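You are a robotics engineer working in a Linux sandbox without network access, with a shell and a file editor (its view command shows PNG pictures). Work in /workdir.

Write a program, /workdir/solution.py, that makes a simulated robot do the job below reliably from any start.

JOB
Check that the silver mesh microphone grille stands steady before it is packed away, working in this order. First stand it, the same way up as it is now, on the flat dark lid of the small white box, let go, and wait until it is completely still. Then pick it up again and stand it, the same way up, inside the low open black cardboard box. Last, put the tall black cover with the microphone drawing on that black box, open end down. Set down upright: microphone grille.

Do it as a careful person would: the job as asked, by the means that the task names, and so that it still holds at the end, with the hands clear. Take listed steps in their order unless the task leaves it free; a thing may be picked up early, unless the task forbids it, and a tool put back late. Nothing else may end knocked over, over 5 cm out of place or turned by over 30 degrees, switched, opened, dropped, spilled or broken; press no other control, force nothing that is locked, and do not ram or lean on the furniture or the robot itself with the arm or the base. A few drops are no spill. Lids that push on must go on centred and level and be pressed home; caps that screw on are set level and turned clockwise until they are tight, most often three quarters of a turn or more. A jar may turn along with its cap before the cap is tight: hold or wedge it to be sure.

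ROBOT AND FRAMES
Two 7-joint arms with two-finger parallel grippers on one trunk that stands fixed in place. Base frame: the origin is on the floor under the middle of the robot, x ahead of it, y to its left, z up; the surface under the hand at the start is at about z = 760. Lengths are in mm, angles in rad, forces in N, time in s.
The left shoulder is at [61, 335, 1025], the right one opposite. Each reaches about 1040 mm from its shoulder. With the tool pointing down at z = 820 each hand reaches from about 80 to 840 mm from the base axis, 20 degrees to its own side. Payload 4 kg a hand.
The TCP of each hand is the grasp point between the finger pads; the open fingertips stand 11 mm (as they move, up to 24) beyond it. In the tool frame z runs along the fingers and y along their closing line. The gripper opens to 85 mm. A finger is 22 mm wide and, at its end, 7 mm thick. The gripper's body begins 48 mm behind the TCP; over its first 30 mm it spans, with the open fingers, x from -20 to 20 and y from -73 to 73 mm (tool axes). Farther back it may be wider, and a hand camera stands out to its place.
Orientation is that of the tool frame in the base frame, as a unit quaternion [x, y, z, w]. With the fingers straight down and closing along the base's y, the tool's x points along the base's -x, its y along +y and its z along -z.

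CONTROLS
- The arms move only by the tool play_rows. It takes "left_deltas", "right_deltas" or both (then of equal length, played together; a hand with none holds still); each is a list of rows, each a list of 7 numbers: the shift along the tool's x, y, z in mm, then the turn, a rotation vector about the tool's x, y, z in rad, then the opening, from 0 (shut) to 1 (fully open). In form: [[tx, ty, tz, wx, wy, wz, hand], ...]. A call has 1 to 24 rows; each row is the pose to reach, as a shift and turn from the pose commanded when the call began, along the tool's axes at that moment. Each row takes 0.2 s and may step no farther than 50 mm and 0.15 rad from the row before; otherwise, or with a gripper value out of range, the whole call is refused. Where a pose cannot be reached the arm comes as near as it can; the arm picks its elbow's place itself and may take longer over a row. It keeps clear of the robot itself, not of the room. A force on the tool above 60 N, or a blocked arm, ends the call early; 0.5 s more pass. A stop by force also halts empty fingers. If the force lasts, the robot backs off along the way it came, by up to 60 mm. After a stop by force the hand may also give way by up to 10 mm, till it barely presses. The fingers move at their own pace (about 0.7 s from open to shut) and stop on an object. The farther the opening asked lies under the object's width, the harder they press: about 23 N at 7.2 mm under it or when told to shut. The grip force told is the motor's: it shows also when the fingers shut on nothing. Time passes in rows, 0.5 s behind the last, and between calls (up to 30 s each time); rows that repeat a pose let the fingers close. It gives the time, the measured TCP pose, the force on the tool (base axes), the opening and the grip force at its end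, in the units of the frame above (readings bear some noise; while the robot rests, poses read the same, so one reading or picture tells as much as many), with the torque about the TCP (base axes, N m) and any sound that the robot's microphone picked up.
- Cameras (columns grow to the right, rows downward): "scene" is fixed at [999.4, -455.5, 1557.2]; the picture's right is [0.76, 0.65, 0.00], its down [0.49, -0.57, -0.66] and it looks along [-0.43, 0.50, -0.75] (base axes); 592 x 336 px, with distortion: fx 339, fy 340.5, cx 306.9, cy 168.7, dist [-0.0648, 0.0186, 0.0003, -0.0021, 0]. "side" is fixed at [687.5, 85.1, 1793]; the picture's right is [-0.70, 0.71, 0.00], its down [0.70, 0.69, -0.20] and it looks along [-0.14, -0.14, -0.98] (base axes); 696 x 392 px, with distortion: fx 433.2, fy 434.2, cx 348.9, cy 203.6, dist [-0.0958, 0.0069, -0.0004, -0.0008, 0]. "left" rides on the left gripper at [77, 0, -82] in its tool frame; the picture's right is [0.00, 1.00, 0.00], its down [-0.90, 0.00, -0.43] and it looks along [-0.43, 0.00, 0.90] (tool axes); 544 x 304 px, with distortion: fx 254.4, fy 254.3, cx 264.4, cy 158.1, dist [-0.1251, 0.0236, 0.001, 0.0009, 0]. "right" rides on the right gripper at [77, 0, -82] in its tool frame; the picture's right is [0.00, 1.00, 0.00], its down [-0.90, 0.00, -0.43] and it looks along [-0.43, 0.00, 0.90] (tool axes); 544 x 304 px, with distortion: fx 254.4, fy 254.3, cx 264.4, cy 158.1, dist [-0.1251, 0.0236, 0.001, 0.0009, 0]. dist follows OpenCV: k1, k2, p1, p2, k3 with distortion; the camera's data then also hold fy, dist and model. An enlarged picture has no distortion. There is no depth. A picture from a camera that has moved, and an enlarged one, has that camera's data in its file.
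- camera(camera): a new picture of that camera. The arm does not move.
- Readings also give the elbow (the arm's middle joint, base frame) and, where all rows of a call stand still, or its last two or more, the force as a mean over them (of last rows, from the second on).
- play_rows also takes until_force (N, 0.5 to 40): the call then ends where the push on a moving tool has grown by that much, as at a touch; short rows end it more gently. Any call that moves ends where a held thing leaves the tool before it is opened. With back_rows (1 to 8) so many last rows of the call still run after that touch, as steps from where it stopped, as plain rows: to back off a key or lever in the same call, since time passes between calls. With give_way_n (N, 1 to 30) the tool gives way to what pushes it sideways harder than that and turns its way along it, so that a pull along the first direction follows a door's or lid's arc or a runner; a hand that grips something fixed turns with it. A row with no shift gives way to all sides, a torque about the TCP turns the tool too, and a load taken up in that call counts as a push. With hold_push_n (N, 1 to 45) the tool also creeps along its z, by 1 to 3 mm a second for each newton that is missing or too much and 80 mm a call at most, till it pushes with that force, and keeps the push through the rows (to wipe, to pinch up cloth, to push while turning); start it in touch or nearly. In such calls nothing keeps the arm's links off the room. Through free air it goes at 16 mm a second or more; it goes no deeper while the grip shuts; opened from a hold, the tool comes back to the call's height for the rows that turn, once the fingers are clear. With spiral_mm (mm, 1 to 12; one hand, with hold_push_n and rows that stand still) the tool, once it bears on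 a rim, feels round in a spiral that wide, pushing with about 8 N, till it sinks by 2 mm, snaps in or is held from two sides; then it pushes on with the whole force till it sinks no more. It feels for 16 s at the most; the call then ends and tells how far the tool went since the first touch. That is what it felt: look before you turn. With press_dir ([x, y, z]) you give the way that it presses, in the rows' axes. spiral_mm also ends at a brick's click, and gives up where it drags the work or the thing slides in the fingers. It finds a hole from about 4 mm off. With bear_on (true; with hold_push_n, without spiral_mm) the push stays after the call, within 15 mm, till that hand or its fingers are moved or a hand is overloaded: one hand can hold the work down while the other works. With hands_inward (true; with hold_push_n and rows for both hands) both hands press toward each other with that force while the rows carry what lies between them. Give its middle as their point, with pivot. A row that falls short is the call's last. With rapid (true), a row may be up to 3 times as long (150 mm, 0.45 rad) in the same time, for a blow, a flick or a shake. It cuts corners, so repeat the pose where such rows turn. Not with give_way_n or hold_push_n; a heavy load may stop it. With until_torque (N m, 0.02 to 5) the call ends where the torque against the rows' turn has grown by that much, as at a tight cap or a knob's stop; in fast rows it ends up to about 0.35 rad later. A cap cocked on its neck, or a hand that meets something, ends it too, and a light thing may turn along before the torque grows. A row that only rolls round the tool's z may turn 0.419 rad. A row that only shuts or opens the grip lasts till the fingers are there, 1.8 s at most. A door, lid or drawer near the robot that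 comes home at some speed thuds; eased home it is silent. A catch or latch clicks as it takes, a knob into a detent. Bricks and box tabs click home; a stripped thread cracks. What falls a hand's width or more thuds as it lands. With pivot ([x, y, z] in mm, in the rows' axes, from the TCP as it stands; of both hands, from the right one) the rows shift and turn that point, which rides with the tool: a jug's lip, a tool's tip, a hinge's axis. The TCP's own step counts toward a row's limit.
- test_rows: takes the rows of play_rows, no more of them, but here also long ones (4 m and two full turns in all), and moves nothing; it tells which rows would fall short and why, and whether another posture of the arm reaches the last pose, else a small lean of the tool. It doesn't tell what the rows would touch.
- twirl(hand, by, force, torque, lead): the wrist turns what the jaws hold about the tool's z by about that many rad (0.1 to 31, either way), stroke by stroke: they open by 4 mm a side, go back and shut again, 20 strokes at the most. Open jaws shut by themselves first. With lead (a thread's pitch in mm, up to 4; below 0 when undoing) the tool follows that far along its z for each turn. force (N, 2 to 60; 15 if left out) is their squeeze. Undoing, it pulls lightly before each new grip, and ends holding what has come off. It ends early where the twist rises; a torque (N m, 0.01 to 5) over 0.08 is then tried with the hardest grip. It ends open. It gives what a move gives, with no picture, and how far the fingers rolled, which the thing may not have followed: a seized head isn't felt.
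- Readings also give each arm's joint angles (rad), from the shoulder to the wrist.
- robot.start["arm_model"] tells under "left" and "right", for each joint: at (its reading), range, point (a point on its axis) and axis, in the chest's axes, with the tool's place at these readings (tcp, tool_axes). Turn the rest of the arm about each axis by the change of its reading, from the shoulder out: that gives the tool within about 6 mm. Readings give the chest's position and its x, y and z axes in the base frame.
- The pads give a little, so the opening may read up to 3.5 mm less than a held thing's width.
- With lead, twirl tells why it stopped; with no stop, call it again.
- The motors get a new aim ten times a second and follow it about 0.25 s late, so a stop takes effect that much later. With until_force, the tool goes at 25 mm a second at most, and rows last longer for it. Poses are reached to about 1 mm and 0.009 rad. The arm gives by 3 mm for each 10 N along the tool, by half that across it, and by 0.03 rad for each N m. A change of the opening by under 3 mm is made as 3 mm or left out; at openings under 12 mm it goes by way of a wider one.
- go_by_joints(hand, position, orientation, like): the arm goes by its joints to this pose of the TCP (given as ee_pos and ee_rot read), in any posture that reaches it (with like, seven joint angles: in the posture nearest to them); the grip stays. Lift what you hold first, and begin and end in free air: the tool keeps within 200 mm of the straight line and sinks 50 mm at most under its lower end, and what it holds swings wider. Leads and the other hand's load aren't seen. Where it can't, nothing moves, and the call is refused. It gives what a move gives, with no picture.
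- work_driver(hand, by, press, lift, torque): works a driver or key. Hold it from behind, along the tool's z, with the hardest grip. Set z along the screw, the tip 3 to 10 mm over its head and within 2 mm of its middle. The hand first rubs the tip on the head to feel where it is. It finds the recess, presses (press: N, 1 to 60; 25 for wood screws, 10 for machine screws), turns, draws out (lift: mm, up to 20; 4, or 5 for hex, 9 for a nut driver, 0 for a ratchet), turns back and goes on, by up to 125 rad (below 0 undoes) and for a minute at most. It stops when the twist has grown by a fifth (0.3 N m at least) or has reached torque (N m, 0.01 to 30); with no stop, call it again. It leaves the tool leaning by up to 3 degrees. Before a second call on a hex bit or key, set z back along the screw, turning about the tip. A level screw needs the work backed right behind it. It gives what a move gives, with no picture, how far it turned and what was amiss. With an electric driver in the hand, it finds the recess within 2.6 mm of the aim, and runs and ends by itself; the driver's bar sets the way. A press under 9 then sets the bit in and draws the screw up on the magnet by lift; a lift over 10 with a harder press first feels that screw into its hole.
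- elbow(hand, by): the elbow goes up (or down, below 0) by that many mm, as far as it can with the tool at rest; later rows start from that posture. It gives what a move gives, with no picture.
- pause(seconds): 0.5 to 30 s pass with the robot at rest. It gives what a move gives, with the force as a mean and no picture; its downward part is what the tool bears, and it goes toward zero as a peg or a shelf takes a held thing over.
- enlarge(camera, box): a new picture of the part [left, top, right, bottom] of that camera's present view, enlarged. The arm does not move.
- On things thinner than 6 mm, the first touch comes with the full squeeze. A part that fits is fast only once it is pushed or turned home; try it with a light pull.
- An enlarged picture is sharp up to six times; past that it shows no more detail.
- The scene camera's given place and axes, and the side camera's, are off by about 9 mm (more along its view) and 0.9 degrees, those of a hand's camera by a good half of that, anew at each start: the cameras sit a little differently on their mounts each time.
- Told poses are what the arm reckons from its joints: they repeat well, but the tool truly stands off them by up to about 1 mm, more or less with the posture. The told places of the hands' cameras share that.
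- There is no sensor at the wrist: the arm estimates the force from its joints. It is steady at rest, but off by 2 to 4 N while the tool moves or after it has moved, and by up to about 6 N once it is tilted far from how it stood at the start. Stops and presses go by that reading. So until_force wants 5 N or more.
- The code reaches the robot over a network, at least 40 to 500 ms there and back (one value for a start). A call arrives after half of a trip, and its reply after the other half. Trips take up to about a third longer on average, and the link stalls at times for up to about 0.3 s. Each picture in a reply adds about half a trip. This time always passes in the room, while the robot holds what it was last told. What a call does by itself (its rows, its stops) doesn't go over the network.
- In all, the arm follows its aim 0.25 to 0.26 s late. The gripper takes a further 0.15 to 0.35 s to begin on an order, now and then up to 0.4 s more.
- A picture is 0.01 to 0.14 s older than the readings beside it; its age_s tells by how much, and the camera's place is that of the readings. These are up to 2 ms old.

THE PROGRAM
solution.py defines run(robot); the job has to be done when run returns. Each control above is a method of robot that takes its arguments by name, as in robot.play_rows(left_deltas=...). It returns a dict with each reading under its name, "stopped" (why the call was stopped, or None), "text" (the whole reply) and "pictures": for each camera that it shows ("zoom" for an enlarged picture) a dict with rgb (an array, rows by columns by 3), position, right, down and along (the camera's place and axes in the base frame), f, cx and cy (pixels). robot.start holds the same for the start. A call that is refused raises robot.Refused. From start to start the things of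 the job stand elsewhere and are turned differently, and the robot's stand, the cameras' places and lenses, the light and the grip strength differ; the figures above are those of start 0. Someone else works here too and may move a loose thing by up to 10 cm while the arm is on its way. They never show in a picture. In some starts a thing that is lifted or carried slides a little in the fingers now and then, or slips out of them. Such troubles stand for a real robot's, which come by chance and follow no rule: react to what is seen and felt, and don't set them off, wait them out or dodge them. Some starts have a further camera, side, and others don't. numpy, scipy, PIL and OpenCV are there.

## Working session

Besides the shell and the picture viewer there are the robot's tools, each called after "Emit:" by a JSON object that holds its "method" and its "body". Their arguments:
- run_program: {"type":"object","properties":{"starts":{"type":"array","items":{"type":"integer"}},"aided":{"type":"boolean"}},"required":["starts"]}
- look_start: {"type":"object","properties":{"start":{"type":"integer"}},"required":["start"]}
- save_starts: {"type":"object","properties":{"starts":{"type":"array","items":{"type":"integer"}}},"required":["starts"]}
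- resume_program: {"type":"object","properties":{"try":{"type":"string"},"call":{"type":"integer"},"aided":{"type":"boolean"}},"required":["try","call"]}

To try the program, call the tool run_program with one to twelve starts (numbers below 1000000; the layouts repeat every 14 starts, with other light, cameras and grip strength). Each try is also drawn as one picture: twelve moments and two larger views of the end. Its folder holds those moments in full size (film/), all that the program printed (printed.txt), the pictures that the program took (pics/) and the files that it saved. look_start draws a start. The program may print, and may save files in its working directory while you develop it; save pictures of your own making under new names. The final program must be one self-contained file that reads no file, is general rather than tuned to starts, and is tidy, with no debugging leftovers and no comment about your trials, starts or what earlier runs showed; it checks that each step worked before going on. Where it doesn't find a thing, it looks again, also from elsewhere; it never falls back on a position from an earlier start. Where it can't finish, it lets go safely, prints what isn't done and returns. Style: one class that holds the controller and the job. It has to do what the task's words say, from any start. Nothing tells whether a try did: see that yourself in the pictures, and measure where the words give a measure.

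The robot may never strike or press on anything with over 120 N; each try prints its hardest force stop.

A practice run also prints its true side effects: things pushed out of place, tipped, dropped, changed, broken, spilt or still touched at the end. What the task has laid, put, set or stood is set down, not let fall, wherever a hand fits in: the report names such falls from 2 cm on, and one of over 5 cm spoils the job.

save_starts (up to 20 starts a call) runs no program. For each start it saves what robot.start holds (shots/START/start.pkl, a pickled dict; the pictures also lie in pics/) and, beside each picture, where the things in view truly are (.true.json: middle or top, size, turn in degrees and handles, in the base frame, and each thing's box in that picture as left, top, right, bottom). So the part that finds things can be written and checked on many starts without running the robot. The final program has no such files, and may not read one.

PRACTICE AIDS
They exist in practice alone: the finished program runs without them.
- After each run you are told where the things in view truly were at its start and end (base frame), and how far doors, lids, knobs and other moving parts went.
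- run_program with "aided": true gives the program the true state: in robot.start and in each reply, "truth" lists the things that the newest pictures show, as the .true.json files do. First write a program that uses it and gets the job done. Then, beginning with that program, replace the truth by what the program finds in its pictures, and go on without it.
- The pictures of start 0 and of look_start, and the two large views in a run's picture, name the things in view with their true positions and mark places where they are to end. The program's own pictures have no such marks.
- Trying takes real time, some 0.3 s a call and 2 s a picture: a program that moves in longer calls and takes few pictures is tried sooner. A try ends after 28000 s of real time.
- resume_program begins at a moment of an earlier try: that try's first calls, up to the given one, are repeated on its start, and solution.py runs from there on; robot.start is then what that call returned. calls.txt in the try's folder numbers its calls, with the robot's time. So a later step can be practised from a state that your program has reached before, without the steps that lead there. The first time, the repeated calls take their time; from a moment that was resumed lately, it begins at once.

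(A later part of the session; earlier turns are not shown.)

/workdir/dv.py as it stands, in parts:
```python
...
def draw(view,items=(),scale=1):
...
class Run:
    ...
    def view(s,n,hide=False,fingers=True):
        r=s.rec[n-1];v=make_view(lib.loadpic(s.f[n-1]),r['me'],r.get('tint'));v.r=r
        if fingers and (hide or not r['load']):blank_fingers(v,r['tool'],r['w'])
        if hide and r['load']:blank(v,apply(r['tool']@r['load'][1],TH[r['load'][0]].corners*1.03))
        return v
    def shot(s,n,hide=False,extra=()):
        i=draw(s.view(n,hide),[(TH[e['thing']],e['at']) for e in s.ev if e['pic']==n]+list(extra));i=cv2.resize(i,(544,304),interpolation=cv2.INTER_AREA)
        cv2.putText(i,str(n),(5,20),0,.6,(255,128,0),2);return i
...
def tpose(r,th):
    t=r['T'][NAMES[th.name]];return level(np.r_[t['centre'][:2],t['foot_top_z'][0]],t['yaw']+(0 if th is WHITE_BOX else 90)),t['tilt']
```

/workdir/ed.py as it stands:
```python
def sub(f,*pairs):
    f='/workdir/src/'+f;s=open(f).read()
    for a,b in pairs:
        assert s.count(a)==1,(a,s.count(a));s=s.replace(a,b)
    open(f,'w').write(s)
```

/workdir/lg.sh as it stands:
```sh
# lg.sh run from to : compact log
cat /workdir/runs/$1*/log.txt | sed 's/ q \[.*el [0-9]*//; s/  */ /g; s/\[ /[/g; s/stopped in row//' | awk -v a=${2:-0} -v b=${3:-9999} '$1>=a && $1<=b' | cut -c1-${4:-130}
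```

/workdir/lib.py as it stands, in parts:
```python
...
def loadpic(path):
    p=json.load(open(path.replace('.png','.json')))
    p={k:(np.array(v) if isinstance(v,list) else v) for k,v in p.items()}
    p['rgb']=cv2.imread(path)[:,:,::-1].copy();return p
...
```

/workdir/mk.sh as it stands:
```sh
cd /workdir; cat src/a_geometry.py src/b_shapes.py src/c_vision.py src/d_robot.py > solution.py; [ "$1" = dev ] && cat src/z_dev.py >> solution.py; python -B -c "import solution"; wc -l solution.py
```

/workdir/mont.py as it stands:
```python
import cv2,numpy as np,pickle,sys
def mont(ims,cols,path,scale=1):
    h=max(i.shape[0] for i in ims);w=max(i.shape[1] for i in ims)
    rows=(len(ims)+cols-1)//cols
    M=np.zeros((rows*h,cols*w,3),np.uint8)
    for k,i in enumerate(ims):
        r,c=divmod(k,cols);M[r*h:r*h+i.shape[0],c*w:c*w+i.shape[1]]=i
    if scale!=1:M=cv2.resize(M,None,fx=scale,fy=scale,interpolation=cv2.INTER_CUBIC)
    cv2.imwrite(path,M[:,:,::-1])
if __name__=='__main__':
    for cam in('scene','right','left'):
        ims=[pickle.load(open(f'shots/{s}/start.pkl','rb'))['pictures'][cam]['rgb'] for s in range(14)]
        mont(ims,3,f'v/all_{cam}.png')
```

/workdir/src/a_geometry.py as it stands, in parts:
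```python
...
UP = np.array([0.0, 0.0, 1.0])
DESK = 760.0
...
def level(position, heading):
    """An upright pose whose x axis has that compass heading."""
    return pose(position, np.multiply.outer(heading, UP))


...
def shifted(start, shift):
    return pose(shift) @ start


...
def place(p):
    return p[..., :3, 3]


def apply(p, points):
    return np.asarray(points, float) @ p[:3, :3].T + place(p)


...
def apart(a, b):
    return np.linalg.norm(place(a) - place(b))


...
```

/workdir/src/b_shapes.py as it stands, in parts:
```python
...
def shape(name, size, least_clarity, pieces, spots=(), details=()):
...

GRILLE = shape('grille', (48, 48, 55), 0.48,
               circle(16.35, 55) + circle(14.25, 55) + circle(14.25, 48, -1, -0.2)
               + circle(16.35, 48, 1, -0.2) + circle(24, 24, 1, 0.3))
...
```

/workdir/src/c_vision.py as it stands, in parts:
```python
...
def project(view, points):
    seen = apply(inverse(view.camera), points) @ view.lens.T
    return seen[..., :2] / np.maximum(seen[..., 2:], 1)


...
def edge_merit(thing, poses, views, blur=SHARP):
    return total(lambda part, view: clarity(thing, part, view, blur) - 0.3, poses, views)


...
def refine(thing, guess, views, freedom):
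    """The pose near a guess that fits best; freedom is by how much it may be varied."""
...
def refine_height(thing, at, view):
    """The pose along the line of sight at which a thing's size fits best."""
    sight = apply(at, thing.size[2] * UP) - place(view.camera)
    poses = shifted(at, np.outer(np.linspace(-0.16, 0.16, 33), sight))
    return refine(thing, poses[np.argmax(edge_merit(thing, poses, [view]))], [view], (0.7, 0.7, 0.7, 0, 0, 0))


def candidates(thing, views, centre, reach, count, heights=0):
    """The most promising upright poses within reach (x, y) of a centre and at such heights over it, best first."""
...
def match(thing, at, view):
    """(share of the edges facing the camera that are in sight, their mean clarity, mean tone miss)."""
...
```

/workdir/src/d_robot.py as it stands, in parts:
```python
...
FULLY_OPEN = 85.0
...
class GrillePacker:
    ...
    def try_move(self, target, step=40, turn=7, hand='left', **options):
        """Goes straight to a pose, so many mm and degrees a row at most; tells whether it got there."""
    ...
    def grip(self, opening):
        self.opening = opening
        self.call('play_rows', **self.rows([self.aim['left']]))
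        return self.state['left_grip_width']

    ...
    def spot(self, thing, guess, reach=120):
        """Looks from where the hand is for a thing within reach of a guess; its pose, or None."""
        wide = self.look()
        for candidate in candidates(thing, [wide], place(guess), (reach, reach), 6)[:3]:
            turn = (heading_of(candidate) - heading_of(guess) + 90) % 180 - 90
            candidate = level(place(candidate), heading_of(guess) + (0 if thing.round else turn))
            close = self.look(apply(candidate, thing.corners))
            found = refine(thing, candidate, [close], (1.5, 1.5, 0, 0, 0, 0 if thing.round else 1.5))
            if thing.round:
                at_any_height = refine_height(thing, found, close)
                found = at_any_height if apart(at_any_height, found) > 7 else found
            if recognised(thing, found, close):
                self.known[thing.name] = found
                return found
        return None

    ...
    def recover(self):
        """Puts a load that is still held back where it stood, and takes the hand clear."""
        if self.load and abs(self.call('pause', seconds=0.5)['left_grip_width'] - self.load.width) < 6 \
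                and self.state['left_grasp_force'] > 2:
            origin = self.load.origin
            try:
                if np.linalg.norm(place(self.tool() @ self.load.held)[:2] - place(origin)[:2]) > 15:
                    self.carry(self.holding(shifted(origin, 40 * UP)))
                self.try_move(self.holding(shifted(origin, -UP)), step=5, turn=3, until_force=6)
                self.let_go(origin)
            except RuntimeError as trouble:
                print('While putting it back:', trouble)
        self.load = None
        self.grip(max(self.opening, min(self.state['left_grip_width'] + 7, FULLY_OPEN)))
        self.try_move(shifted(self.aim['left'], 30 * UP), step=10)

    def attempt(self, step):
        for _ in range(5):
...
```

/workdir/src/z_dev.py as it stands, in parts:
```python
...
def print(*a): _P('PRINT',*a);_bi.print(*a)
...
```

```bash
cd /workdir; cat > h1.py <<'E'
from dv import *
import sys
def rh(thing, at, view):
    sight = apply(at, thing.size[2] * UP) - place(view.camera)
    aside = np.array(list(product(np.arange(-4.5, 5, 1.5), np.arange(-9, 10, 1.5), [0]))) 
    aside = aside @ level((0,0,0), np.degrees(np.arctan2(sight[1], sight[0]))+90)[:3,:3].T
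    shifts = (np.outer(np.linspace(-0.2, 0.2, 21), sight)[:, None] + aside).reshape(-1,3)
    poses = shifted(at, shifts)
    m = edge_merit(thing, poses, [view], 0.8)
    fits = np.array([refine(thing, p, [view], (0.7, 0.7, 0.7, 0, 0, 0)) for p in poses[np.argsort(-m)[:3]]])
    return fits[np.argmax(edge_merit(thing, fits, [view]))]
for name in sys.argv[1:]:
    R=Run(name)
    for e in R.ev:
        if e['thing']=='grille' and e['where'][-1]=='spot' and e['err'] is not None and np.abs(e['err'][:2]).max()<25:
            v=R.view(e['pic']);tp,tilt=tpose(v.r,GRILLE)
            if tilt>3: continue
            out=[]
            for dz in (0,-20,20):
                # start: best fixed-height fit at a wrong height
                top=apply(tp,55*UP);s=top-place(v.camera);g=shifted(tp,s*dz/s[2])
                c=candidates(GRILLE,[v],place(g),(15,15),1)[0]
                f=refine(GRILLE,c,[v],(1.5,1.5,0,0,0,0))
                t=time.time();a=rh(GRILLE,f,v);t=time.time()-t
                out.append('%5.1f %4.1f c%.2f>%.2f'%(place(a)[2]-place(tp)[2],np.linalg.norm((place(a)-place(tp))[:2]),match(GRILLE,f,v)[1],match(GRILLE,a,v)[1]))
            print(name,e['pic'],'d%.0f'%apart(v.camera,tp),' | '.join(out),'%.2fs'%t)
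E
python h1.py 017_start22 017_start14 017_start19
```

```text
017_start22 13 d436  -0.2  0.5 c0.73>0.73 |   2.5  1.5 c0.58>0.73 |  -0.2  0.5 c0.57>0.73 0.10s
017_start22 18 d308   1.5  1.4 c0.72>0.72 |   1.5  1.4 c0.55>0.72 |   1.5  1.4 c0.57>0.72 0.10s
017_start22 20 d186  -1.6  0.8 c0.75>0.76 |  -1.6  0.8 c0.50>0.76 |  -1.6  0.8 c0.46>0.76 0.10s
017_start22 22 d134   0.3  0.9 c0.70>0.70 |   0.3  0.9 c0.43>0.70 |   5.3  0.9 c0.38>0.56 0.10s
017_start22 30 d209   1.5  0.5 c0.69>0.69 |   1.4  0.5 c0.51>0.69 |   1.4  0.5 c0.42>0.69 0.10s
017_start22 32 d209   0.7  0.6 c0.70>0.70 |   0.7  0.6 c0.51>0.70 |   0.7  0.5 c0.48>0.70 0.11s
017_start22 36 d260   3.1  0.9 c0.70>0.72 |   3.1  0.9 c0.57>0.72 |   3.5  1.0 c0.46>0.72 0.10s
017_start22 38 d226   0.1  0.7 c0.71>0.71 |   0.1  0.7 c0.51>0.71 |   0.1  0.7 c0.51>0.71 0.10s
017_start22 40 d176   1.8  0.5 c0.72>0.72 |   1.8  0.5 c0.45>0.72 |   1.8  0.5 c0.47>0.72 0.11s
017_start22 49 d313  -1.0  0.8 c0.94>0.94 | -74.0 39.0 c0.67>0.60 | -19.7  9.9 c0.93>0.94 0.12s
017_start22 50 d313 -49.2 27.3 c0.74>0.64 | -72.9 38.6 c0.60>0.58 | -23.0 14.7 c0.70>0.60 0.11s
017_start22 57 d513  -4.6  4.9 c0.61>0.63 |  -1.7  1.9 c0.49>0.62 |  -1.0  1.2 c0.56>0.62 0.10s
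017_start22 59 d306   2.6  1.1 c0.74>0.77 |   2.6  1.1 c0.55>0.77 |   2.6  1.1 c0.66>0.77 0.17s
017_start22 61 d223   3.0  1.1 c0.71>0.74 |   2.9  1.1 c0.48>0.74 |   2.9  1.1 c0.61>0.74 0.10s
017_start22 63 d174   2.4  1.8 c0.73>0.79 |   2.4  1.8 c0.49>0.79 |   2.4  1.8 c0.55>0.79 0.09s
017_start22 81 d305   4.9  1.4 c0.74>0.77 |   3.8  1.3 c0.59>0.78 |   4.9  1.5 c0.59>0.77 0.09s
017_start22 83 d222   2.5  1.0 c0.73>0.77 |   2.4  1.0 c0.50>0.77 |   2.4  1.0 c0.59>0.77 0.09s
017_start22 85 d174   2.1  1.3 c0.75>0.79 |   2.0  1.3 c0.49>0.79 |   2.0  1.3 c0.54>0.79 0.09s
017_start22 106 d437  -1.9  1.9 c0.67>0.68 |  -1.9  1.9 c0.50>0.68 |  -1.9  1.9 c0.56>0.68 0.08s
017_start22 108 d285   1.8  0.4 c0.66>0.67 |   1.8  0.4 c0.49>0.67 |  -1.4  1.2 c0.50>0.66 0.09s
017_start22 109 d285   2.4  0.5 c0.64>0.66 |   2.4  0.5 c0.47>0.66 |   2.4  0.5 c0.49>0.66 0.10s
017_start22 110 d285   2.6  0.5 c0.66>0.67 |   2.6  0.5 c0.48>0.67 |   2.5  0.5 c0.52>0.67 0.12s
017_start22 119 d589  -1.9  3.3 c0.53>0.54 |   0.0  1.4 c0.43>0.53 |  -1.4  2.7 c0.45>0.53 0.08s
017_start22 121 d438  -1.5  1.7 c0.66>0.66 |  -1.6  1.7 c0.49>0.66 |  -1.6  1.7 c0.55>0.66 0.11s
017_start22 123 d287   2.1  0.4 c0.64>0.66 |   2.0  0.4 c0.47>0.66 |   2.1  0.4 c0.48>0.66 0.12s
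017_start22 124 d287   1.6  0.3 c0.67>0.67 |   1.6  0.3 c0.48>0.67 |   1.5  0.3 c0.50>0.67 0.09s
017_start22 132 d436  -1.6  1.6 c0.67>0.68 |  -1.5  1.5 c0.50>0.68 |  -1.5  1.5 c0.56>0.68 0.09s
017_start22 134 d286   2.9  0.7 c0.64>0.66 |   2.9  0.7 c0.46>0.66 |   2.9  0.7 c0.49>0.66 0.10s
017_start22 135 d286   3.0  0.7 c0.65>0.66 |   2.9  0.7 c0.50>0.66 |   2.9  0.7 c0.51>0.66 0.09s
017_start22 136 d286   1.9  0.4 c0.66>0.67 |   1.9  0.4 c0.49>0.67 |   1.8  0.4 c0.49>0.67 0.09s
017_start22 138 d206  -0.2  0.8 c0.68>0.68 |  -0.2  0.8 c0.42>0.68 |  -0.2  0.8 c0.42>0.68 0.09s
017_start22 139 d206  -0.3  0.9 c0.67>0.67 |  -0.3  0.9 c0.50>0.67 |  -0.3  0.9 c0.42>0.67 0.09s
017_start22 140 d206  -0.2  0.8 c0.68>0.66 |  -0.2  0.8 c0.48>0.68 |  -0.2  0.8 c0.43>0.66 0.10s
017_start22 144 d287   2.2  0.7 c0.68>0.69 |  -0.1  0.6 c0.52>0.68 |   2.2  0.7 c0.51>0.69 0.09s
017_start22 146 d205   0.6  0.7 c0.69>0.70 |   0.6  0.7 c0.49>0.70 |   0.6  0.7 c0.43>0.70 0.11s
017_start22 147 d205  -0.1  0.9 c0.71>0.71 |  -0.1  0.9 c0.48>0.71 |  -0.1  0.9 c0.43>0.71 0.10s
017_start22 148 d205   0.3  0.9 c0.70>0.70 |   0.3  0.8 c0.48>0.70 |   0.3  0.8 c0.43>0.70 0.10s
017_start22 150 d154   1.4  0.7 c0.72>0.73 |   1.4  0.7 c0.45>0.73 |   1.5  0.7 c0.51>0.73 0.14s
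017_start22 151 d154   1.3  1.0 c0.72>0.73 |   1.3  1.0 c0.44>0.73 |   1.3  0.9 c0.49>0.73 0.10s
017_start22 152 d154   1.4  0.7 c0.72>0.75 |   1.4  0.7 c0.45>0.75 |   1.4  0.7 c0.52>0.75 0.10s
017_start14 17 d432  -1.7  0.8 c0.74>0.74 |  -1.6  0.8 c0.59>0.74 |  -1.6  0.8 c0.67>0.74 0.10s
017_start14 22 d309   2.5  2.2 c0.75>0.76 |   2.5  2.2 c0.56>0.76 |   2.5  2.2 c0.57>0.76 0.10s
017_start14 24 d187   1.2  0.8 c0.76>0.76 |   1.3  0.9 c0.54>0.76 |   1.3  0.8 c0.50>0.76 0.10s
017_start14 26 d136  -0.0  0.6 c0.71>0.71 |  -0.0  0.6 c0.47>0.71 |   7.4  1.6 c0.42>0.60 0.12s
017_start14 34 d210   0.8  0.7 c0.69>0.67 |   0.8  0.7 c0.52>0.67 |   0.8  0.7 c0.41>0.67 0.09s
017_start14 36 d210   0.3  0.5 c0.70>0.70 |   0.3  0.5 c0.51>0.70 |   0.3  0.5 c0.40>0.70 0.09s
017_start14 40 d262   0.3  0.5 c0.71>0.71 |   0.3  0.5 c0.55>0.71 |   0.3  0.5 c0.46>0.71 0.10s
017_start14 42 d229   2.7  1.3 c0.70>0.71 |   2.7  1.3 c0.50>0.71 |   2.7  1.3 c0.45>0.71 0.10s
017_start14 44 d178   2.4  1.1 c0.73>0.74 |   2.4  1.1 c0.47>0.74 |   2.4  1.1 c0.50>0.74 0.08s
017_start14 55 d300   1.5  1.4 c0.77>0.77 |   1.3  1.3 c0.59>0.77 |   1.6  1.5 c0.59>0.77 0.10s
017_start19 13 d446  -0.1  0.9 c0.75>0.75 |   0.2  1.0 c0.56>0.75 |  -0.2  0.9 c0.64>0.75 0.09s
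017_start19 18 d315  -0.6  1.1 c0.79>0.79 |  -0.7  1.1 c0.58>0.79 |  -0.7  1.1 c0.61>0.79 0.10s
017_start19 20 d192  -2.7  1.3 c0.78>0.80 |  -2.7  1.2 c0.54>0.80 |  -2.7  1.3 c0.51>0.80 0.12s
017_start19 22 d141  -2.4  1.1 c0.75>0.78 |  -2.3  1.1 c0.48>0.78 |   5.5  1.3 c0.43>0.65 0.10s
017_start19 30 d215   0.1  1.8 c0.69>0.69 |   0.1  1.8 c0.54>0.69 |   0.1  1.8 c0.42>0.69 0.11s
017_start19 32 d215   0.0  1.8 c0.69>0.69 |   0.1  1.8 c0.55>0.69 |   0.0  1.8 c0.41>0.69 0.10s
017_start19 36 d266  -0.8  2.1 c0.69>0.69 |  -0.8  2.1 c0.57>0.69 |  -0.9  2.1 c0.48>0.69 0.11s
017_start19 38 d233   1.2  1.7 c0.70>0.71 |   1.2  1.7 c0.48>0.71 |   1.2  1.7 c0.45>0.71 0.11s
017_start19 40 d182   0.8  1.4 c0.74>0.75 |   0.8  1.4 c0.51>0.75 |   0.8  1.4 c0.47>0.75 0.12s
017_start19 51 d304   1.5  1.1 c0.78>0.79 |   1.5  1.1 c0.61>0.79 |   1.4  1.1 c0.58>0.79 0.11s
```

```bash
cd /workdir; python - <<'E'
from ed import sub
sub('c_vision.py',('''    """The pose along the line of sight at which a thing's size fits best."""
    sight = apply(at, thing.size[2] * UP) - place(view.camera)
    poses = shifted(at, np.outer(np.linspace(-0.16, 0.16, 33), sight))
    return refine(thing, poses[np.argmax(edge_merit(thing, poses, [view]))], [view], (0.7, 0.7, 0.7, 0, 0, 0))
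''','''    """The upright pose, nearer or farther along the line of sight, at which a thing's size fits best."""
    sight = apply(at, thing.size[2] * UP) - place(view.camera)
    aside = apply(level((0, 0, 0), np.degrees(np.arctan2(sight[1], sight[0]))),
                  list(product(np.linspace(-9, 9, 13), np.linspace(-3, 3, 5), [0])))
    poses = shifted(at, (np.outer(np.linspace(-0.26, 0.26, 27), sight)[:, None] + aside).reshape(-1, 3))
    fits = np.array([refine(thing, start, [view], (0.7, 0.7, 0.7, 0, 0, 0))
                     for start in poses[np.argsort(-edge_merit(thing, poses, [view], 0.8))[:3]]])
    return fits[np.argmax(edge_merit(thing, fits, [view]))]
'''))
sub('b_shapes.py',("GRILLE = shape('grille', (48, 48, 55), 0.48,","GRILLE = shape('grille', (48, 48, 55), 0.5,"))
E
sed -i 's/a=rh(GRILLE,f,v)/a=refine_height(GRILLE,f,v)/' h1.py; python h1.py 017_start22 017_start14 017_start19 017_start25| awk '{print}' | python -c "
import sys,re
bad=0;n=0
for l in sys.stdin:
    z=[float(p.split()[-3]) if i<2 else float(p.split()[0]) for i,p in enumerate(l.split('|'))]
    n+=1
    if max(map(abs,z))>5.5: print(l,end='')
print(n)
"; sh mk.sh dev
```

```text
017_start22 49 d313 -64.4 34.9 c0.94>0.58 | -88.3 45.8 c0.67>0.62 | -29.1 17.6 c0.93>0.57 0.09s
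017_start22 50 d313 -52.0 28.6 c0.74>0.56 | -80.1 42.2 c0.60>0.59 | -23.0 14.7 c0.70>0.60 0.09s
70
980 solution.py
```

```bash
cd /workdir; python - <<'E'
from dv import *
R=Run('017_start22')
print([ (e['pic'],e['m'],e['where']) for e in R.ev if e['pic'] in (48,49,50,51)])
mont([R.shot(n) for n in (47,48,49,50)],2,'v/a.png')
E
sh lg.sh 017_start22 85 112 150
```

```text
[(48, (np.float64(1.0), np.float32(0.3269456), np.float64(0.0)), ['attempt', 'stand_in_box', 'take_grille', 'find', 'spot']), (49, (np.float64(0.775), np.float32(0.41132036), np.float64(0.0)), ['attempt', 'stand_in_box', 'take_grille', 'find', 'spot']), (50, (np.float64(0.65), np.float32(0.4497797), np.float64(0.0)), ['attempt', 'stand_in_box', 'take_grille', 'find', 'spot'])]
 85 138.8 load grille pic 42 [916.9 -39. 821.9] err [-0.1 -1. 0.4 0. 0.1 0. ] shift [0. -0. 0.] [0. 0. 0.]
 86 141.6 play [846.8 101.3 894.3] az -26 t 55 F [1.4, 2.1, 0.0] w 30.7 18.7 
 87 141.6 load grille pic 43 [857.2 95.6 823.4] err [0.2 -1.4 -0.1 0. 0.1 0. ] shift [0. 0. 0.] [0. 0. 0.]
 88 141.6 see black box pic 44 [943.9 54.9 760. ] err [0.9 -0.1 0. 0.2 0. 0. ] m 0.62 0.66 0.00
 89 143.9 play [918.9 66.7 895.4] az -26 t 55 F [0.3, 2.7, 0.2] w 22.0 0.1 STOP  4 (left hand): the held thing left the tool; the commanded pose is no
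 89 143.9 PRINT Setback: the hand did not get through:  4 (left hand): the held thing left the tool; the commanded pose is now the measured one
 90 144.9 paus [918.9 66.7 895.4] az -26 t 55 F [0.3, 2.7, 0.2] w 26.7 0.1 
 91 146.1 play [918.9 66.7 895.4] az -26 t 55 F [0.3, 2.7, 0.2] w 33.9 0.1 
 92 147.2 play [918.3 66.1 925.7] az -26 t 55 F [0.6, 2.8, -0.9] w 33.9 0.0 
 93 148.1 play [919. 66.3 939.7] az -26 t 55 F [0.0, 4.4, 1.0] w 33.9 0.1 
 94 150.1 play [847.7 86.5 939.7] az -18 t 55 F [1.1, 3.4, 0.4] w 33.9 0.0 
 96 150.1 see black box pic 46 [943.1 54.2 760. ] err [0.1 -0.8 0. -0.2 0. 0. ] m 1.00 0.68 0.00
 97 152.1 play [847. 85. 955.9] az -17 t 55 F [0.3, 2.9, -0.5] w 33.9 0.0 
 98 153.4 play [861.4 -12. 955.4] az -25 t 55 F [1.1, 3.7, 0.3] w 33.9 0.2 
100 153.4 NOT grille pic 48 [1032.7 -117.1 811. ] err [103.7 -175.1 47.5 0. 0. 0. ] m 1.00 0.33 0.00
101 153.4 NOT grille pic 49 [942.2 40.6 811. ] err [13.2 -17.4 47.5 0. 0. 0. ] m 0.78 0.41 0.00
102 153.4 NOT grille pic 50 [939.5 41.5 811. ] err [10.5 -16.5 47.5 0. 0. 0. ] m 0.65 0.45 0.00
103 155.4 play [861.1 -11.9 955.1] az -25 t 55 F [1.1, 3.9, 0.1] w 85.3 0.0 
104 156.3 play [861.4 -11.9 969.9] az -25 t 55 F [1.3, 2.9, -0.9] w 85.3 0.1 
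105 158.2 play [660.4 82. 990.4] az -25 t 55 F [-0.3, 2.7, -0.1] w 85.3 0.1 
106 163.6 go_b [420.1 150.6 1089.4] az -110 t 20 F [0.3, 1.0, 0.2] w 85.3 0.0 
108 167.0 go_b [379.9 20.9 1080. ] az -55 t 35 F [0.6, 1.8, -0.5] w 85.3 0.1 
110 173.6 go_b [370. 129.8 1069.9] az 15 t 30 F [1.4, 1.8, -0.2] w 85.3 0.0 
112 178.4 go_b [639.8 -130.1 1020.7] az -5 t 55 F [0.4, 4.0, -0.9] w 85.3 0.0 
```

View /workdir/v/a.png

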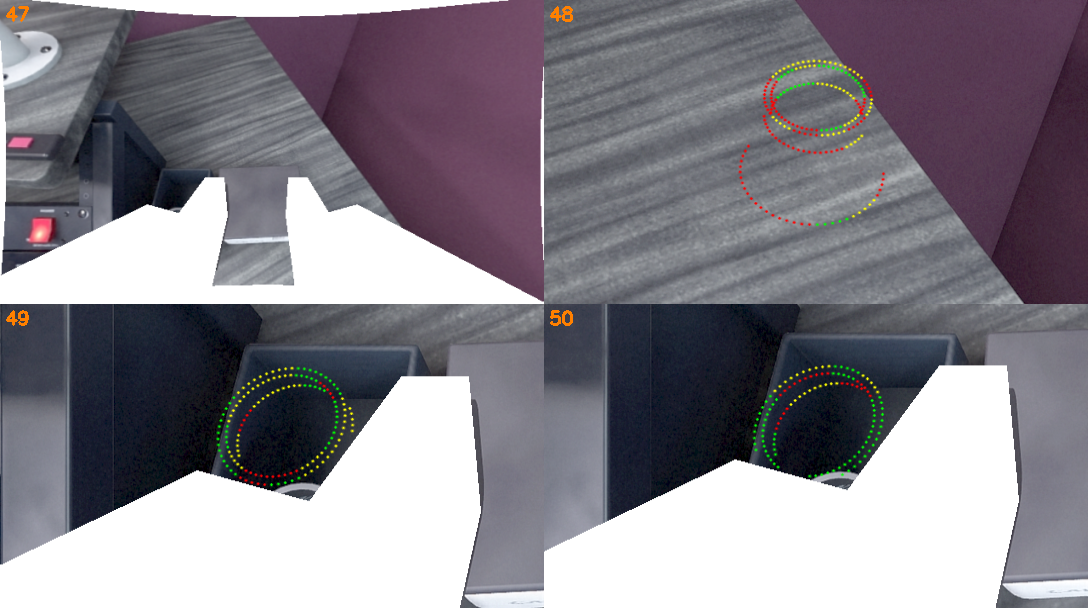

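```bash
cd /workdir; python - <<'E'
from ed import sub
sub('d_robot.py',("found = at_any_height if apart(at_any_height, found) > 7 else found","found = at_any_height if apart(at_any_height, found) > 7 and place(at_any_height)[2] > DESK - 8 else found"),
("""        self.try_move(shifted(self.aim['left'], 30 * UP), step=10)
""","""        self.try_move(shifted(self.aim['left'], 30 * UP), step=10)
        self.grip(FULLY_OPEN)
"""))
E
sh mk.sh dev
```

```text
981 solution.py
```

Emit:
{"method": "run_program", "body": {"starts": [22,28,29,30], "aided": true}}

```text
start 22: the program ran to its end; ended at 209 s after 171 calls; force stops 0; side effects: none; picture: runs/019_start22/film.png
truly, at the start (base frame, mm): microphone grille middle [427.0, 273.0, 787.0], turned 162.0 degrees; cable box lid middle [918.0, -38.0, 807.0], turned -112.0 degrees; microphone box top [943.0, 55.0, 764.0], turned -115.0 degrees; microphone box lid middle [550.0, 43.0, 823.0], turned 99.0 degrees; microphone box middle [943.0, 55.0, 785.0], turned -115.0 degrees; music keyboard cord middle [671.0, -37.0, 768.0]
truly, at the end (base frame, mm): microphone grille middle [933.0, 63.0, 791.0], turned -167.0 degrees; cable box lid middle [918.0, -38.0, 807.0], turned -112.0 degrees; microphone box top [947.0, 57.0, 764.0], turned -115.0 degrees; microphone box lid middle [946.0, 56.0, 827.0], turned 65.0 degrees; microphone box middle [947.0, 57.0, 785.0], turned -115.0 degrees; high a piano key middle [731.0, 133.0, 783.0], turned to -0.0 degrees (shut 0.0, open 4.0); high g piano key middle [743.0, 150.0, 783.0], turned to -0.0 degrees (shut 0.0, open 4.0); high b piano key middle [721.0, 113.0, 783.0], turned to -0.0 degrees (shut 0.0, open 4.0); high f piano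 key middle [759.0, 164.0, 783.0], turned to -0.0 degrees (shut 0.0, open 4.0); top c piano key middle [712.0, 96.0, 783.0], turned to -0.0 degrees (shut 0.0, open 4.0); high e piano key middle [770.0, 179.0, 783.0], turned to -0.0 degrees (shut 0.0, open 4.0); high g sharp piano key middle [760.0, 125.0, 787.0], turned to -0.0 degrees (shut 0.0, open 4.0); high a sharp piano key middle [747.0, 108.0, 787.0], turned to -0.0 degrees (shut 0.0, open 4.0); high f sharp piano key middle [772.0, 141.0, 787.0], turned to -0.0 degrees (shut 0.0, open 4.0); high d piano key middle [780.0, 199.0, 783.0], turned to -0.0 degrees (shut 0.0, open 4.0); high d sharp piano key middle [796.0, 174.0, 787.0], turned to -0.0 degrees (shut 0.0, open 4.0)
truly, parts that move: top c piano key turns from 0 (shut) to 4 (open) degrees: -0 at the start, -0 to -0 on the way, -0 at the end; high b piano key turns from 0 (shut) to 4 (open) degrees: -0 at the start, -0 to -0 on the way, -0 at the end; high a piano key turns from 0 (shut) to 4 (open) degrees: -0 at the start, -0 to -0 on the way, -0 at the end; high g piano key turns from 0 (shut) to 4 (open) degrees: -0 at the start, -0 to -0 on the way, -0 at the end; high a sharp piano key turns from 0 (shut) to 4 (open) degrees: -0 at the start, -0 to -0 on the way, -0 at the end; high g sharp piano key turns from 0 (shut) to 4 (open) degrees: -0 at the start, -0 to -0 on the way, -0 at the end; high f sharp piano key turns from 0 (shut) to 4 (open) degrees: -0 at the start, -0 to -0 on the way, -0 at the end; high f piano key turns from 0 (shut) to 4 (open) degrees: -0 at the start, -0 to -0 on the way, -0 at the end
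Done: the grille stood steady and is packed under its cover.

start 28: the program ran to its end; ended at 211 s after 165 calls; force stops 0; side effects: none; picture: runs/019_start28/film.png
truly, at the start (base frame, mm): microphone grille middle [462.0, 9.0, 787.0], turned -81.0 degrees; cable box lid middle [868.0, -87.0, 807.0], turned -112.0 degrees; microphone box top [893.0, 5.0, 764.0], turned -115.0 degrees; microphone box lid middle [480.0, -93.0, 823.0], turned -113.0 degrees; microphone box middle [893.0, 5.0, 785.0], turned -115.0 degrees; music keyboard cord middle [621.0, -87.0, 768.0]; top c piano key middle [662.0, 46.0, 783.0], turned to -0.0 degrees (shut 0.0, open 4.0); high b piano key middle [671.0, 64.0, 783.0], turned to -0.0 degrees (shut 0.0, open 4.0); high a piano key middle [681.0, 83.0, 783.0], turned to -0.0 degrees (shut 0.0, open 4.0); high g piano key middle [693.0, 100.0, 783.0], turned to -0.0 degrees (shut 0.0, open 4.0); sticky note middle [834.0, 302.0, 1002.0], turned -112.0 degrees
truly, at the end (base frame, mm): microphone grille middle [884.0, 14.0, 791.0], turned -29.0 degrees; cable box lid middle [868.0, -87.0, 807.0], turned -112.0 degrees; microphone box top [897.0, 8.0, 764.0], turned -115.0 degrees; microphone box lid middle [897.0, 7.0, 827.0], turned -115.0 degrees; microphone box middle [897.0, 8.0, 785.0], turned -115.0 degrees; high g piano key middle [693.0, 100.0, 783.0], turned to -0.0 degrees (shut 0.0, open 4.0); high a piano key middle [681.0, 83.0, 783.0], turned to -0.0 degrees (shut 0.0, open 4.0); high f piano key middle [709.0, 115.0, 783.0], turned to -0.0 degrees (shut 0.0, open 4.0); high b piano key middle [671.0, 64.0, 783.0], turned to -0.0 degrees (shut 0.0, open 4.0); high g sharp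 piano key middle [710.0, 75.0, 787.0], turned to -0.0 degrees (shut 0.0, open 4.0); high f sharp piano key middle [722.0, 91.0, 787.0], turned to -0.0 degrees (shut 0.0, open 4.0); high a sharp piano key middle [697.0, 58.0, 787.0], turned to -0.0 degrees (shut 0.0, open 4.0); high e piano key middle [720.0, 129.0, 783.0], turned to -0.0 degrees (shut 0.0, open 4.0); top c piano key middle [662.0, 46.0, 783.0], turned to -0.0 degrees (shut 0.0, open 4.0); high d piano key middle [730.0, 149.0, 783.0], turned to -0.0 degrees (shut 0.0, open 4.0); high d sharp piano key middle [746.0, 124.0, 787.0], turned to -0.0 degrees (shut 0.0, open 4.0)
truly, parts that move: top c piano key turns from 0 (shut) to 4 (open) degrees: -0 at the start, -0 to -0 on the way, -0 at the end; high b piano key turns from 0 (shut) to 4 (open) degrees: -0 at the start, -0 to -0 on the way, -0 at the end; high a piano key turns from 0 (shut) to 4 (open) degrees: -0 at the start, -0 to -0 on the way, -0 at the end; high g piano key turns from 0 (shut) to 4 (open) degrees: -0 at the start, -0 to -0 on the way, -0 at the end; high a sharp piano key turns from 0 (shut) to 4 (open) degrees: -0 at the start, -0 to -0 on the way, -0 at the end; high f piano key turns from 0 (shut) to 4 (open) degrees: -0 at the start, -0 to -0 on the way, -0 at the end; high g sharp piano key turns from 0 (shut) to 4 (open) degrees: -0 at the start, -0 to -0 on the way, -0 at the end; high e piano key turns from 0 (shut) to 4 (open) degrees: -0 at the start, -0 to -0 on the way, -0 at the end
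Done: the grille stood steady and is packed under its cover.

start 29: the program ran to its end; ended at 278 s after 169 calls; force stops 0; side effects: none; picture: runs/019_start29/film.png
truly, at the start (base frame, mm): microphone grille middle [332.0, 6.0, 787.0], turned 163.0 degrees; cable box lid middle [868.0, -138.0, 807.0], turned -112.0 degrees; microphone box top [893.0, -45.0, 764.0], turned -115.0 degrees; microphone box lid middle [488.0, -244.0, 823.0], turned -22.0 degrees; microphone box middle [893.0, -45.0, 785.0], turned -115.0 degrees; music keyboard cord middle [621.0, -137.0, 768.0]; top c piano key middle [662.0, -4.0, 783.0], turned to -0.0 degrees (shut 0.0, open 4.0); high b piano key middle [671.0, 13.0, 783.0], turned to -0.0 degrees (shut 0.0, open 4.0)
truly, at the end (base frame, mm): microphone grille middle [883.0, -36.0, 791.0], turned -128.0 degrees; cable box lid middle [868.0, -138.0, 807.0], turned -112.0 degrees; microphone box top [897.0, -44.0, 764.0], turned -115.0 degrees; microphone box lid middle [897.0, -44.0, 827.0], turned 65.0 degrees; microphone box middle [897.0, -44.0, 785.0], turned -115.0 degrees; high g piano key middle [693.0, 50.0, 783.0], turned to -0.0 degrees (shut 0.0, open 4.0); high a piano key middle [681.0, 33.0, 783.0], turned to -0.0 degrees (shut 0.0, open 4.0); high f piano key middle [709.0, 64.0, 783.0], turned to -0.0 degrees (shut 0.0, open 4.0); high g sharp piano key middle [710.0, 25.0, 787.0], turned to -0.0 degrees (shut 0.0, open 4.0); high b piano key middle [671.0, 13.0, 783.0], turned to -0.0 degrees (shut 0.0, open 4.0); high f sharp piano key middle [722.0, 41.0, 787.0], turned to -0.0 degrees (shut 0.0, open 4.0); high a sharp piano key middle [697.0, 8.0, 787.0], turned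 to -0.0 degrees (shut 0.0, open 4.0); high e piano key middle [720.0, 79.0, 783.0], turned to -0.0 degrees (shut 0.0, open 4.0); top c piano key middle [662.0, -4.0, 783.0], turned to -0.0 degrees (shut 0.0, open 4.0); high d piano key middle [730.0, 99.0, 783.0], turned to -0.0 degrees (shut 0.0, open 4.0); high d sharp piano key middle [746.0, 74.0, 787.0], turned to -0.0 degrees (shut 0.0, open 4.0)
truly, parts that move: top c piano key turns from 0 (shut) to 4 (open) degrees: -0 at the start, -0 to -0 on the way, -0 at the end; high b piano key turns from 0 (shut) to 4 (open) degrees: -0 at the start, -0 to -0 on the way, -0 at the end; earphone case lid turns from 0 (shut) to 120 (open) degrees: -0 at the start, -0 to -0 on the way, -0 at the end; high a piano key turns from 0 (shut) to 4 (open) degrees: -0 at the start, -0 to -0 on the way, -0 at the end; high g piano key turns from 0 (shut) to 4 (open) degrees: -0 at the start, -0 to -0 on the way, -0 at the end; high f piano key turns from 0 (shut) to 4 (open) degrees: -0 at the start, -0 to -0 on the way, -0 at the end; high a sharp piano key turns from 0 (shut) to 4 (open) degrees: -0 at the start, -0 to -0 on the way, -0 at the end; high e piano key turns from 0 (shut) to 4 (open) degrees: -0 at the start, -0 to -0 on the way, -0 at the end
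Done: the grille stood steady and is packed under its cover.

start 30: the program ran to its end; ended at 792 s after 378 calls; force stops 0; side effects: none; picture: runs/019_start30/film.png
truly, at the start (base frame, mm): microphone grille middle [247.0, 193.0, 787.0], turned 7.0 degrees; cable box lid middle [868.0, -88.0, 807.0], turned -112.0 degrees; microphone box top [893.0, 5.0, 764.0], turned -115.0 degrees; microphone box lid middle [496.0, -96.0, 823.0], turned 71.0 degrees; microphone box middle [893.0, 5.0, 785.0], turned -115.0 degrees; music keyboard cord middle [621.0, -87.0, 768.0]; top c piano key middle [662.0, 46.0, 783.0], turned to -0.0 degrees (shut 0.0, open 4.0); high b piano key middle [671.0, 63.0, 783.0], turned to -0.0 degrees (shut 0.0, open 4.0); high a piano key middle [681.0, 83.0, 783.0], turned to -0.0 degrees (shut 0.0, open 4.0); high g piano key middle [693.0, 100.0, 783.0], turned to -0.0 degrees (shut 0.0, open 4.0); earphone case lid middle [430.0, 450.0, 779.0], turned to -0.0 degrees (shut 0.0, open 120.0); high f piano key middle [709.0, 114.0, 783.0], turned to -0.0 degrees (shut 0.0, open 4.0); high a sharp piano key middle [697.0, 58.0, 787.0], turned to -0.0 degrees (shut 0.0, open 4.0); earphone case middle [430.0, 450.0, 766.0], turned -90.0 degrees; high g sharp piano key middle [710.0, 75.0, 787.0], turned to -0.0 degrees (shut 0.0, open 4.0); high e piano key middle [720.0, 129.0, 783.0], turned to -0.0 degrees (shut 0.0, open 4.0)
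truly, at the end (base frame, mm): microphone grille middle [247.0, 193.0, 787.0], turned 7.0 degrees; cable box lid middle [868.0, -88.0, 807.0], turned -112.0 degrees; microphone box top [893.0, 5.0, 764.0], turned -115.0 degrees; microphone box lid middle [496.0, -96.0, 823.0], turned 71.0 degrees; microphone box middle [893.0, 5.0, 785.0], turned -115.0 degrees; music keyboard cord middle [621.0, -87.0, 768.0]; top c piano key middle [662.0, 46.0, 783.0], turned to -0.0 degrees (shut 0.0, open 4.0)
truly, parts that move: top c piano key turns from 0 (shut) to 4 (open) degrees: -0 at the start, -0 to -0 on the way, -0 at the end; high b piano key turns from 0 (shut) to 4 (open) degrees: -0 at the start, -0 to -0 on the way, -0 at the end; high a piano key turns from 0 (shut) to 4 (open) degrees: -0 at the start, -0 to -0 on the way, -0 at the end; high g piano key turns from 0 (shut) to 4 (open) degrees: -0 at the start, -0 to -0 on the way, -0 at the end; earphone case lid turns from 0 (shut) to 120 (open) degrees: -0 at the start, -0 to -0 on the way, -0 at the end; high f piano key turns from 0 (shut) to 4 (open) degrees: -0 at the start, -0 to -0 on the way, -0 at the end; high a sharp piano key turns from 0 (shut) to 4 (open) degrees: -0 at the start, -0 to -0 on the way, -0 at the end; high g sharp piano key turns from 0 (shut) to 4 (open) degrees: -0 at the start, -0 to -0 on the way, -0 at the end
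Setback: the grille was not found
Setback: the grille was not found
Setback: the grille was not found
Setback: the grille was not found
Setback: the grille was not found
Not done: finding the things; standing the grille on the white box; standing the grille in the black box; putting the cover on the black box
```

```bash
cd /workdir; sh lg.sh 019_start30 0 75 150 | grep -v -e play -e go_b; python - <<'E'
from dv import *
R=Run('019_start30')
ims=[]
tp,_=tpose(R.rec[0],GRILLE)
for n in (1,2,3,4,5):
    ims.append(R.shot(n,extra=[(GRILLE,tp)]));print(n,match(GRILLE,tp,R.view(n)))
i=lib.loadpic(R.d+'/pics/000_left.png')['rgb'];ims.append(i)
mont(ims,3,'v/a.png')
E
```

```text
 0 0.0 ===== prepare
 12 26.5 cal [0.73, -3.16, 8.2] [0.4, -0.0, 0.38]
 15 35.8 see white box pic 7 [867.2 -88.8 760. ] err [-0.8 -0.8 0. 0.1 0. 0. ] m 1.00 0.70 0.00
 18 42.6 see black box pic 9 [892.5 4.8 760. ] err [-0.5 -0.2 0. -0.2 0. 0. ] m 1.00 0.75 0.01
 21 52.7 see cover pic 11 [495.7 -95.6 760. ] err [-0.3 0.4 0. 0.8 0. 0. ] m 1.00 0.61 0.00
 24 63.2 NOT grille pic 13 [709.2 75.2 760. ] err [462.2 -117.8 0.5 0. 0. 0. ] m 1.00 0.37 0.00
 25 63.2 NOT grille pic 14 [709.3 75.2 760. ] err [462.3 -117.8 0.5 0. 0. 0. ] m 1.00 0.38 0.00
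 26 63.2 NOT grille pic 15 [707.4 69.5 760. ] err [460.4 -123.5 0.5 0. 0. 0. ] m 1.00 0.36 0.00
 29 70.3 NOT grille pic 17 [702.9 79.5 760. ] err [455.9 -113.5 0.5 0. 0. 0. ] m 1.00 0.34 0.00
 30 70.3 NOT grille pic 18 [685.9 69.7 760. ] err [438.9 -123.3 0.5 0. 0. 0. ] m 1.00 0.37 0.00
 31 70.3 NOT grille pic 19 [697.7 85.5 760. ] err [450.7 -107.5 0.5 0. 0. 0. ] m 1.00 0.34 0.00
 34 75.0 NOT grille pic 21 [696.1 77.5 760. ] err [449.1 -115.5 0.5 0. 0. 0. ] m 1.00 0.34 0.00
 35 75.0 NOT grille pic 22 [692.6 66.4 760. ] err [445.6 -126.6 0.5 0. 0. 0. ] m 1.00 0.34 0.00
 36 75.0 NOT grille pic 23 [675.9 62.4 782. ] err [428.9 -130.6 22.5 0. 0. 0. ] m 1.00 0.35 0.00
 47 102.4 cal [0.98, -2.8, 7.98] [0.43, -0.03, 0.37]
 50 127.8 NOT grille pic 30 [784.3 182.7 760. ] err [537.3 -10.3 0.5 0. 0. 0. ] m 1.00 0.34 0.00
 51 127.8 NOT grille pic 31 [754.7 136.1 803.4] err [507.7 -56.9 43.9 0. 0. 0. ] m 1.00 0.39 0.00
 52 127.8 NOT grille pic 32 [746.5 125.3 818.9] err [499.5 -67.7 59.4 0. 0. 0. ] m 1.00 0.38 0.00
 55 134.1 NOT grille pic 34 [791.8 188.3 760. ] err [544.8 -4.7 0.5 0. 0. 0. ] m 1.00 0.41 0.00
 56 134.1 NOT grille pic 35 [789.4 187.3 760. ] err [542.4 -5.7 0.5 0. 0. 0. ] m 1.00 0.41 0.00
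 57 134.1 NOT grille pic 36 [789.2 187.3 760. ] err [542.2 -5.7 0.5 0. 0. 0. ] m 1.00 0.39 0.00
 60 139.3 NOT grille pic 38 [752.3 135.5 800.6] err [505.3 -57.5 41.1 0. 0. 0. ] m 1.00 0.39 0.00
 61 139.3 NOT grille pic 39 [787. 181.4 760. ] err [540. -11.6 0.5 0. 0. 0. ] m 1.00 0.34 0.00
 62 139.3 NOT grille pic 40 [747.6 116. 826.9] err [500.6 -77. 67.4 0. 0. 0. ] m 1.00 0.38 0.00
 73 164.3 cal [1.04, -2.78, 8.66] [0.43, -0.04, 0.38]
1 (np.float64(1.0), np.float32(0.4991088), np.float64(0.0))
2 (np.float64(0.0), np.float32(0.0), np.float64(0.0))
3 (np.float64(1.0), np.float32(0.33497128), np.float64(0.0))
4 (np.float64(0.0), np.float32(0.0), np.float64(0.0))
5 (np.float64(0.0), np.float32(0.0), np.float64(0.0))
```

View /workdir/v/a.png

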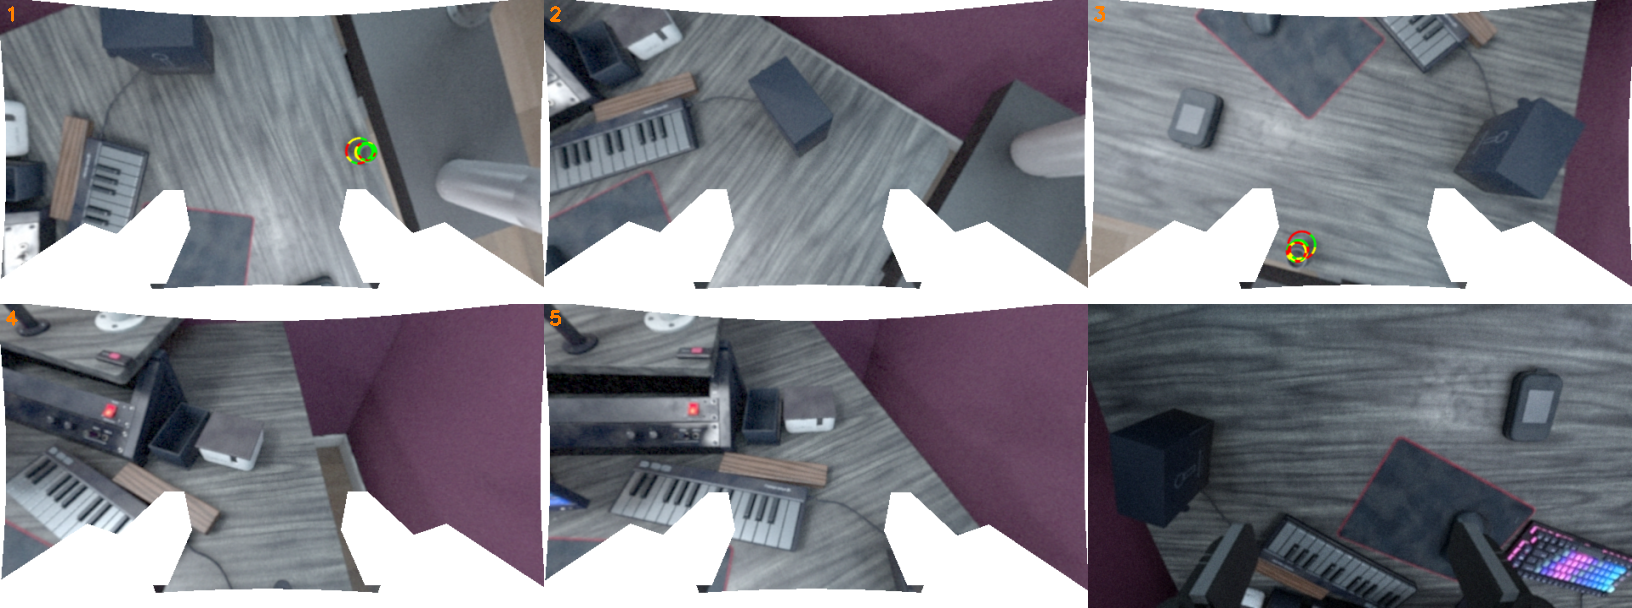

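```bash
cd /workdir; cat b1.py | head -30; python - <<'E'
from dv import *
R=Run('019_start30')
tp,_=tpose(R.rec[0],GRILLE)
ims=[]
for n in (1,3):
    v=R.view(n);c=project(v,apply(tp,30*UP)[None])[0].astype(int)
    for it in ([],[(GRILLE,tp)]):
        i=draw(v,it,6);ims.append(i[(c[1]-30)*6:(c[1]+30)*6,(c[0]-30)*6:(c[0]+30)*6])
    p=lib.loadpic(R.f[n-1]);print(p.get('age_s'),p['dist'],p['f'])
mont(ims,4,'v/a.png')
E
sh lg.sh 019_start30 0 12 200
```

```text
from dv import *
import sys
rng=np.random.default_rng(1);res={};t0=time.time()
for name in sys.argv[2:]:
  R=Run(name);seen=set()
  for n,f in enumerate(R.f,1):
    if 'zoom' in f or n<7:continue
    r=R.rec[n-1];key=tuple(np.round(place(r['tool'])/25))+(bool(r['load']),tuple(np.round(np.array(r['T'].get('microphone grille',{'centre':[0]})['centre'])/30)))
    if key in seen:continue
    seen.add(key);v=R.view(n,hide=True)
    for th in TH.values():
        if sys.argv[1]!='all' and not th.name.startswith(sys.argv[1]):continue
        if NAMES[th.name] not in r['T'] or (r['load'] and r['load'][0]==th.name):continue
        p=tpose(r,th)[0]
        if th is WHITE_BOX:p[2,3]=760
        if apart(p,v.camera)>520 or match(th,p,v)[0]<.55 or (inverse(v.camera)@p)[2,3]<50:continue
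        c=candidates(th,[v],place(p)+np.r_[rng.uniform(-80,80,2),0],(120,120),6)
        ok=[apart(q,p)<7 and (th.round or abs((heading_of(q)-heading_of(p)+90)%180-90)<6) for q in c]
        k=ok.index(True) if any(ok) else 9
        res.setdefault(th.name,[]).append(k)
        if k>0:print(name,n,th.name,'rank',k,'d %.0f'%apart(p,v.camera),np.array(match(th,refine(th,p,[v],(1.5,1.5,0,0,0,1)),v)),np.array(match(th,c[0],v)))
print({k:(len(v),int(np.sum(np.array(v)==0))) for k,v in res.items()},time.time()-t0)
0.1 [-0.13  0.02  0.    0.    0.  ] 254.4
0.103 [-0.13  0.02  0.    0.    0.  ] 254.4
 0 0.0 ===== prepare
 2 3.4 play [426.2 173.5 1064. ] az -180 t 0 F [-0.5, -0.4, -0.3] w 85.3 0.1 
 3 7.5 go_b [419.7 150.1 1090.6] az -110 t 20 F [-1.0, -0.2, 1.1] w 85.3 0.1 
 5 11.1 go_b [380.6 20.1 1079.9] az -55 t 35 F [-1.9, -1.0, 0.5] w 85.3 0.0 
 7 18.0 go_b [369.9 129.9 1070.2] az 15 t 30 F [-3.0, -2.0, -0.4] w 85.3 0.0 
 9 23.0 go_b [640.2 -130.2 1020.5] az -5 t 55 F [-3.7, -1.7, -0.1] w 85.3 0.0 
 11 26.5 go_b [599.8 40.3 1039.7] az -25 t 52 F [-3.5, -0.7, 0.1] w 85.3 0.0 
 12 26.5 cal [0.73, -3.16, 8.2] [0.4, -0.0, 0.38]
```

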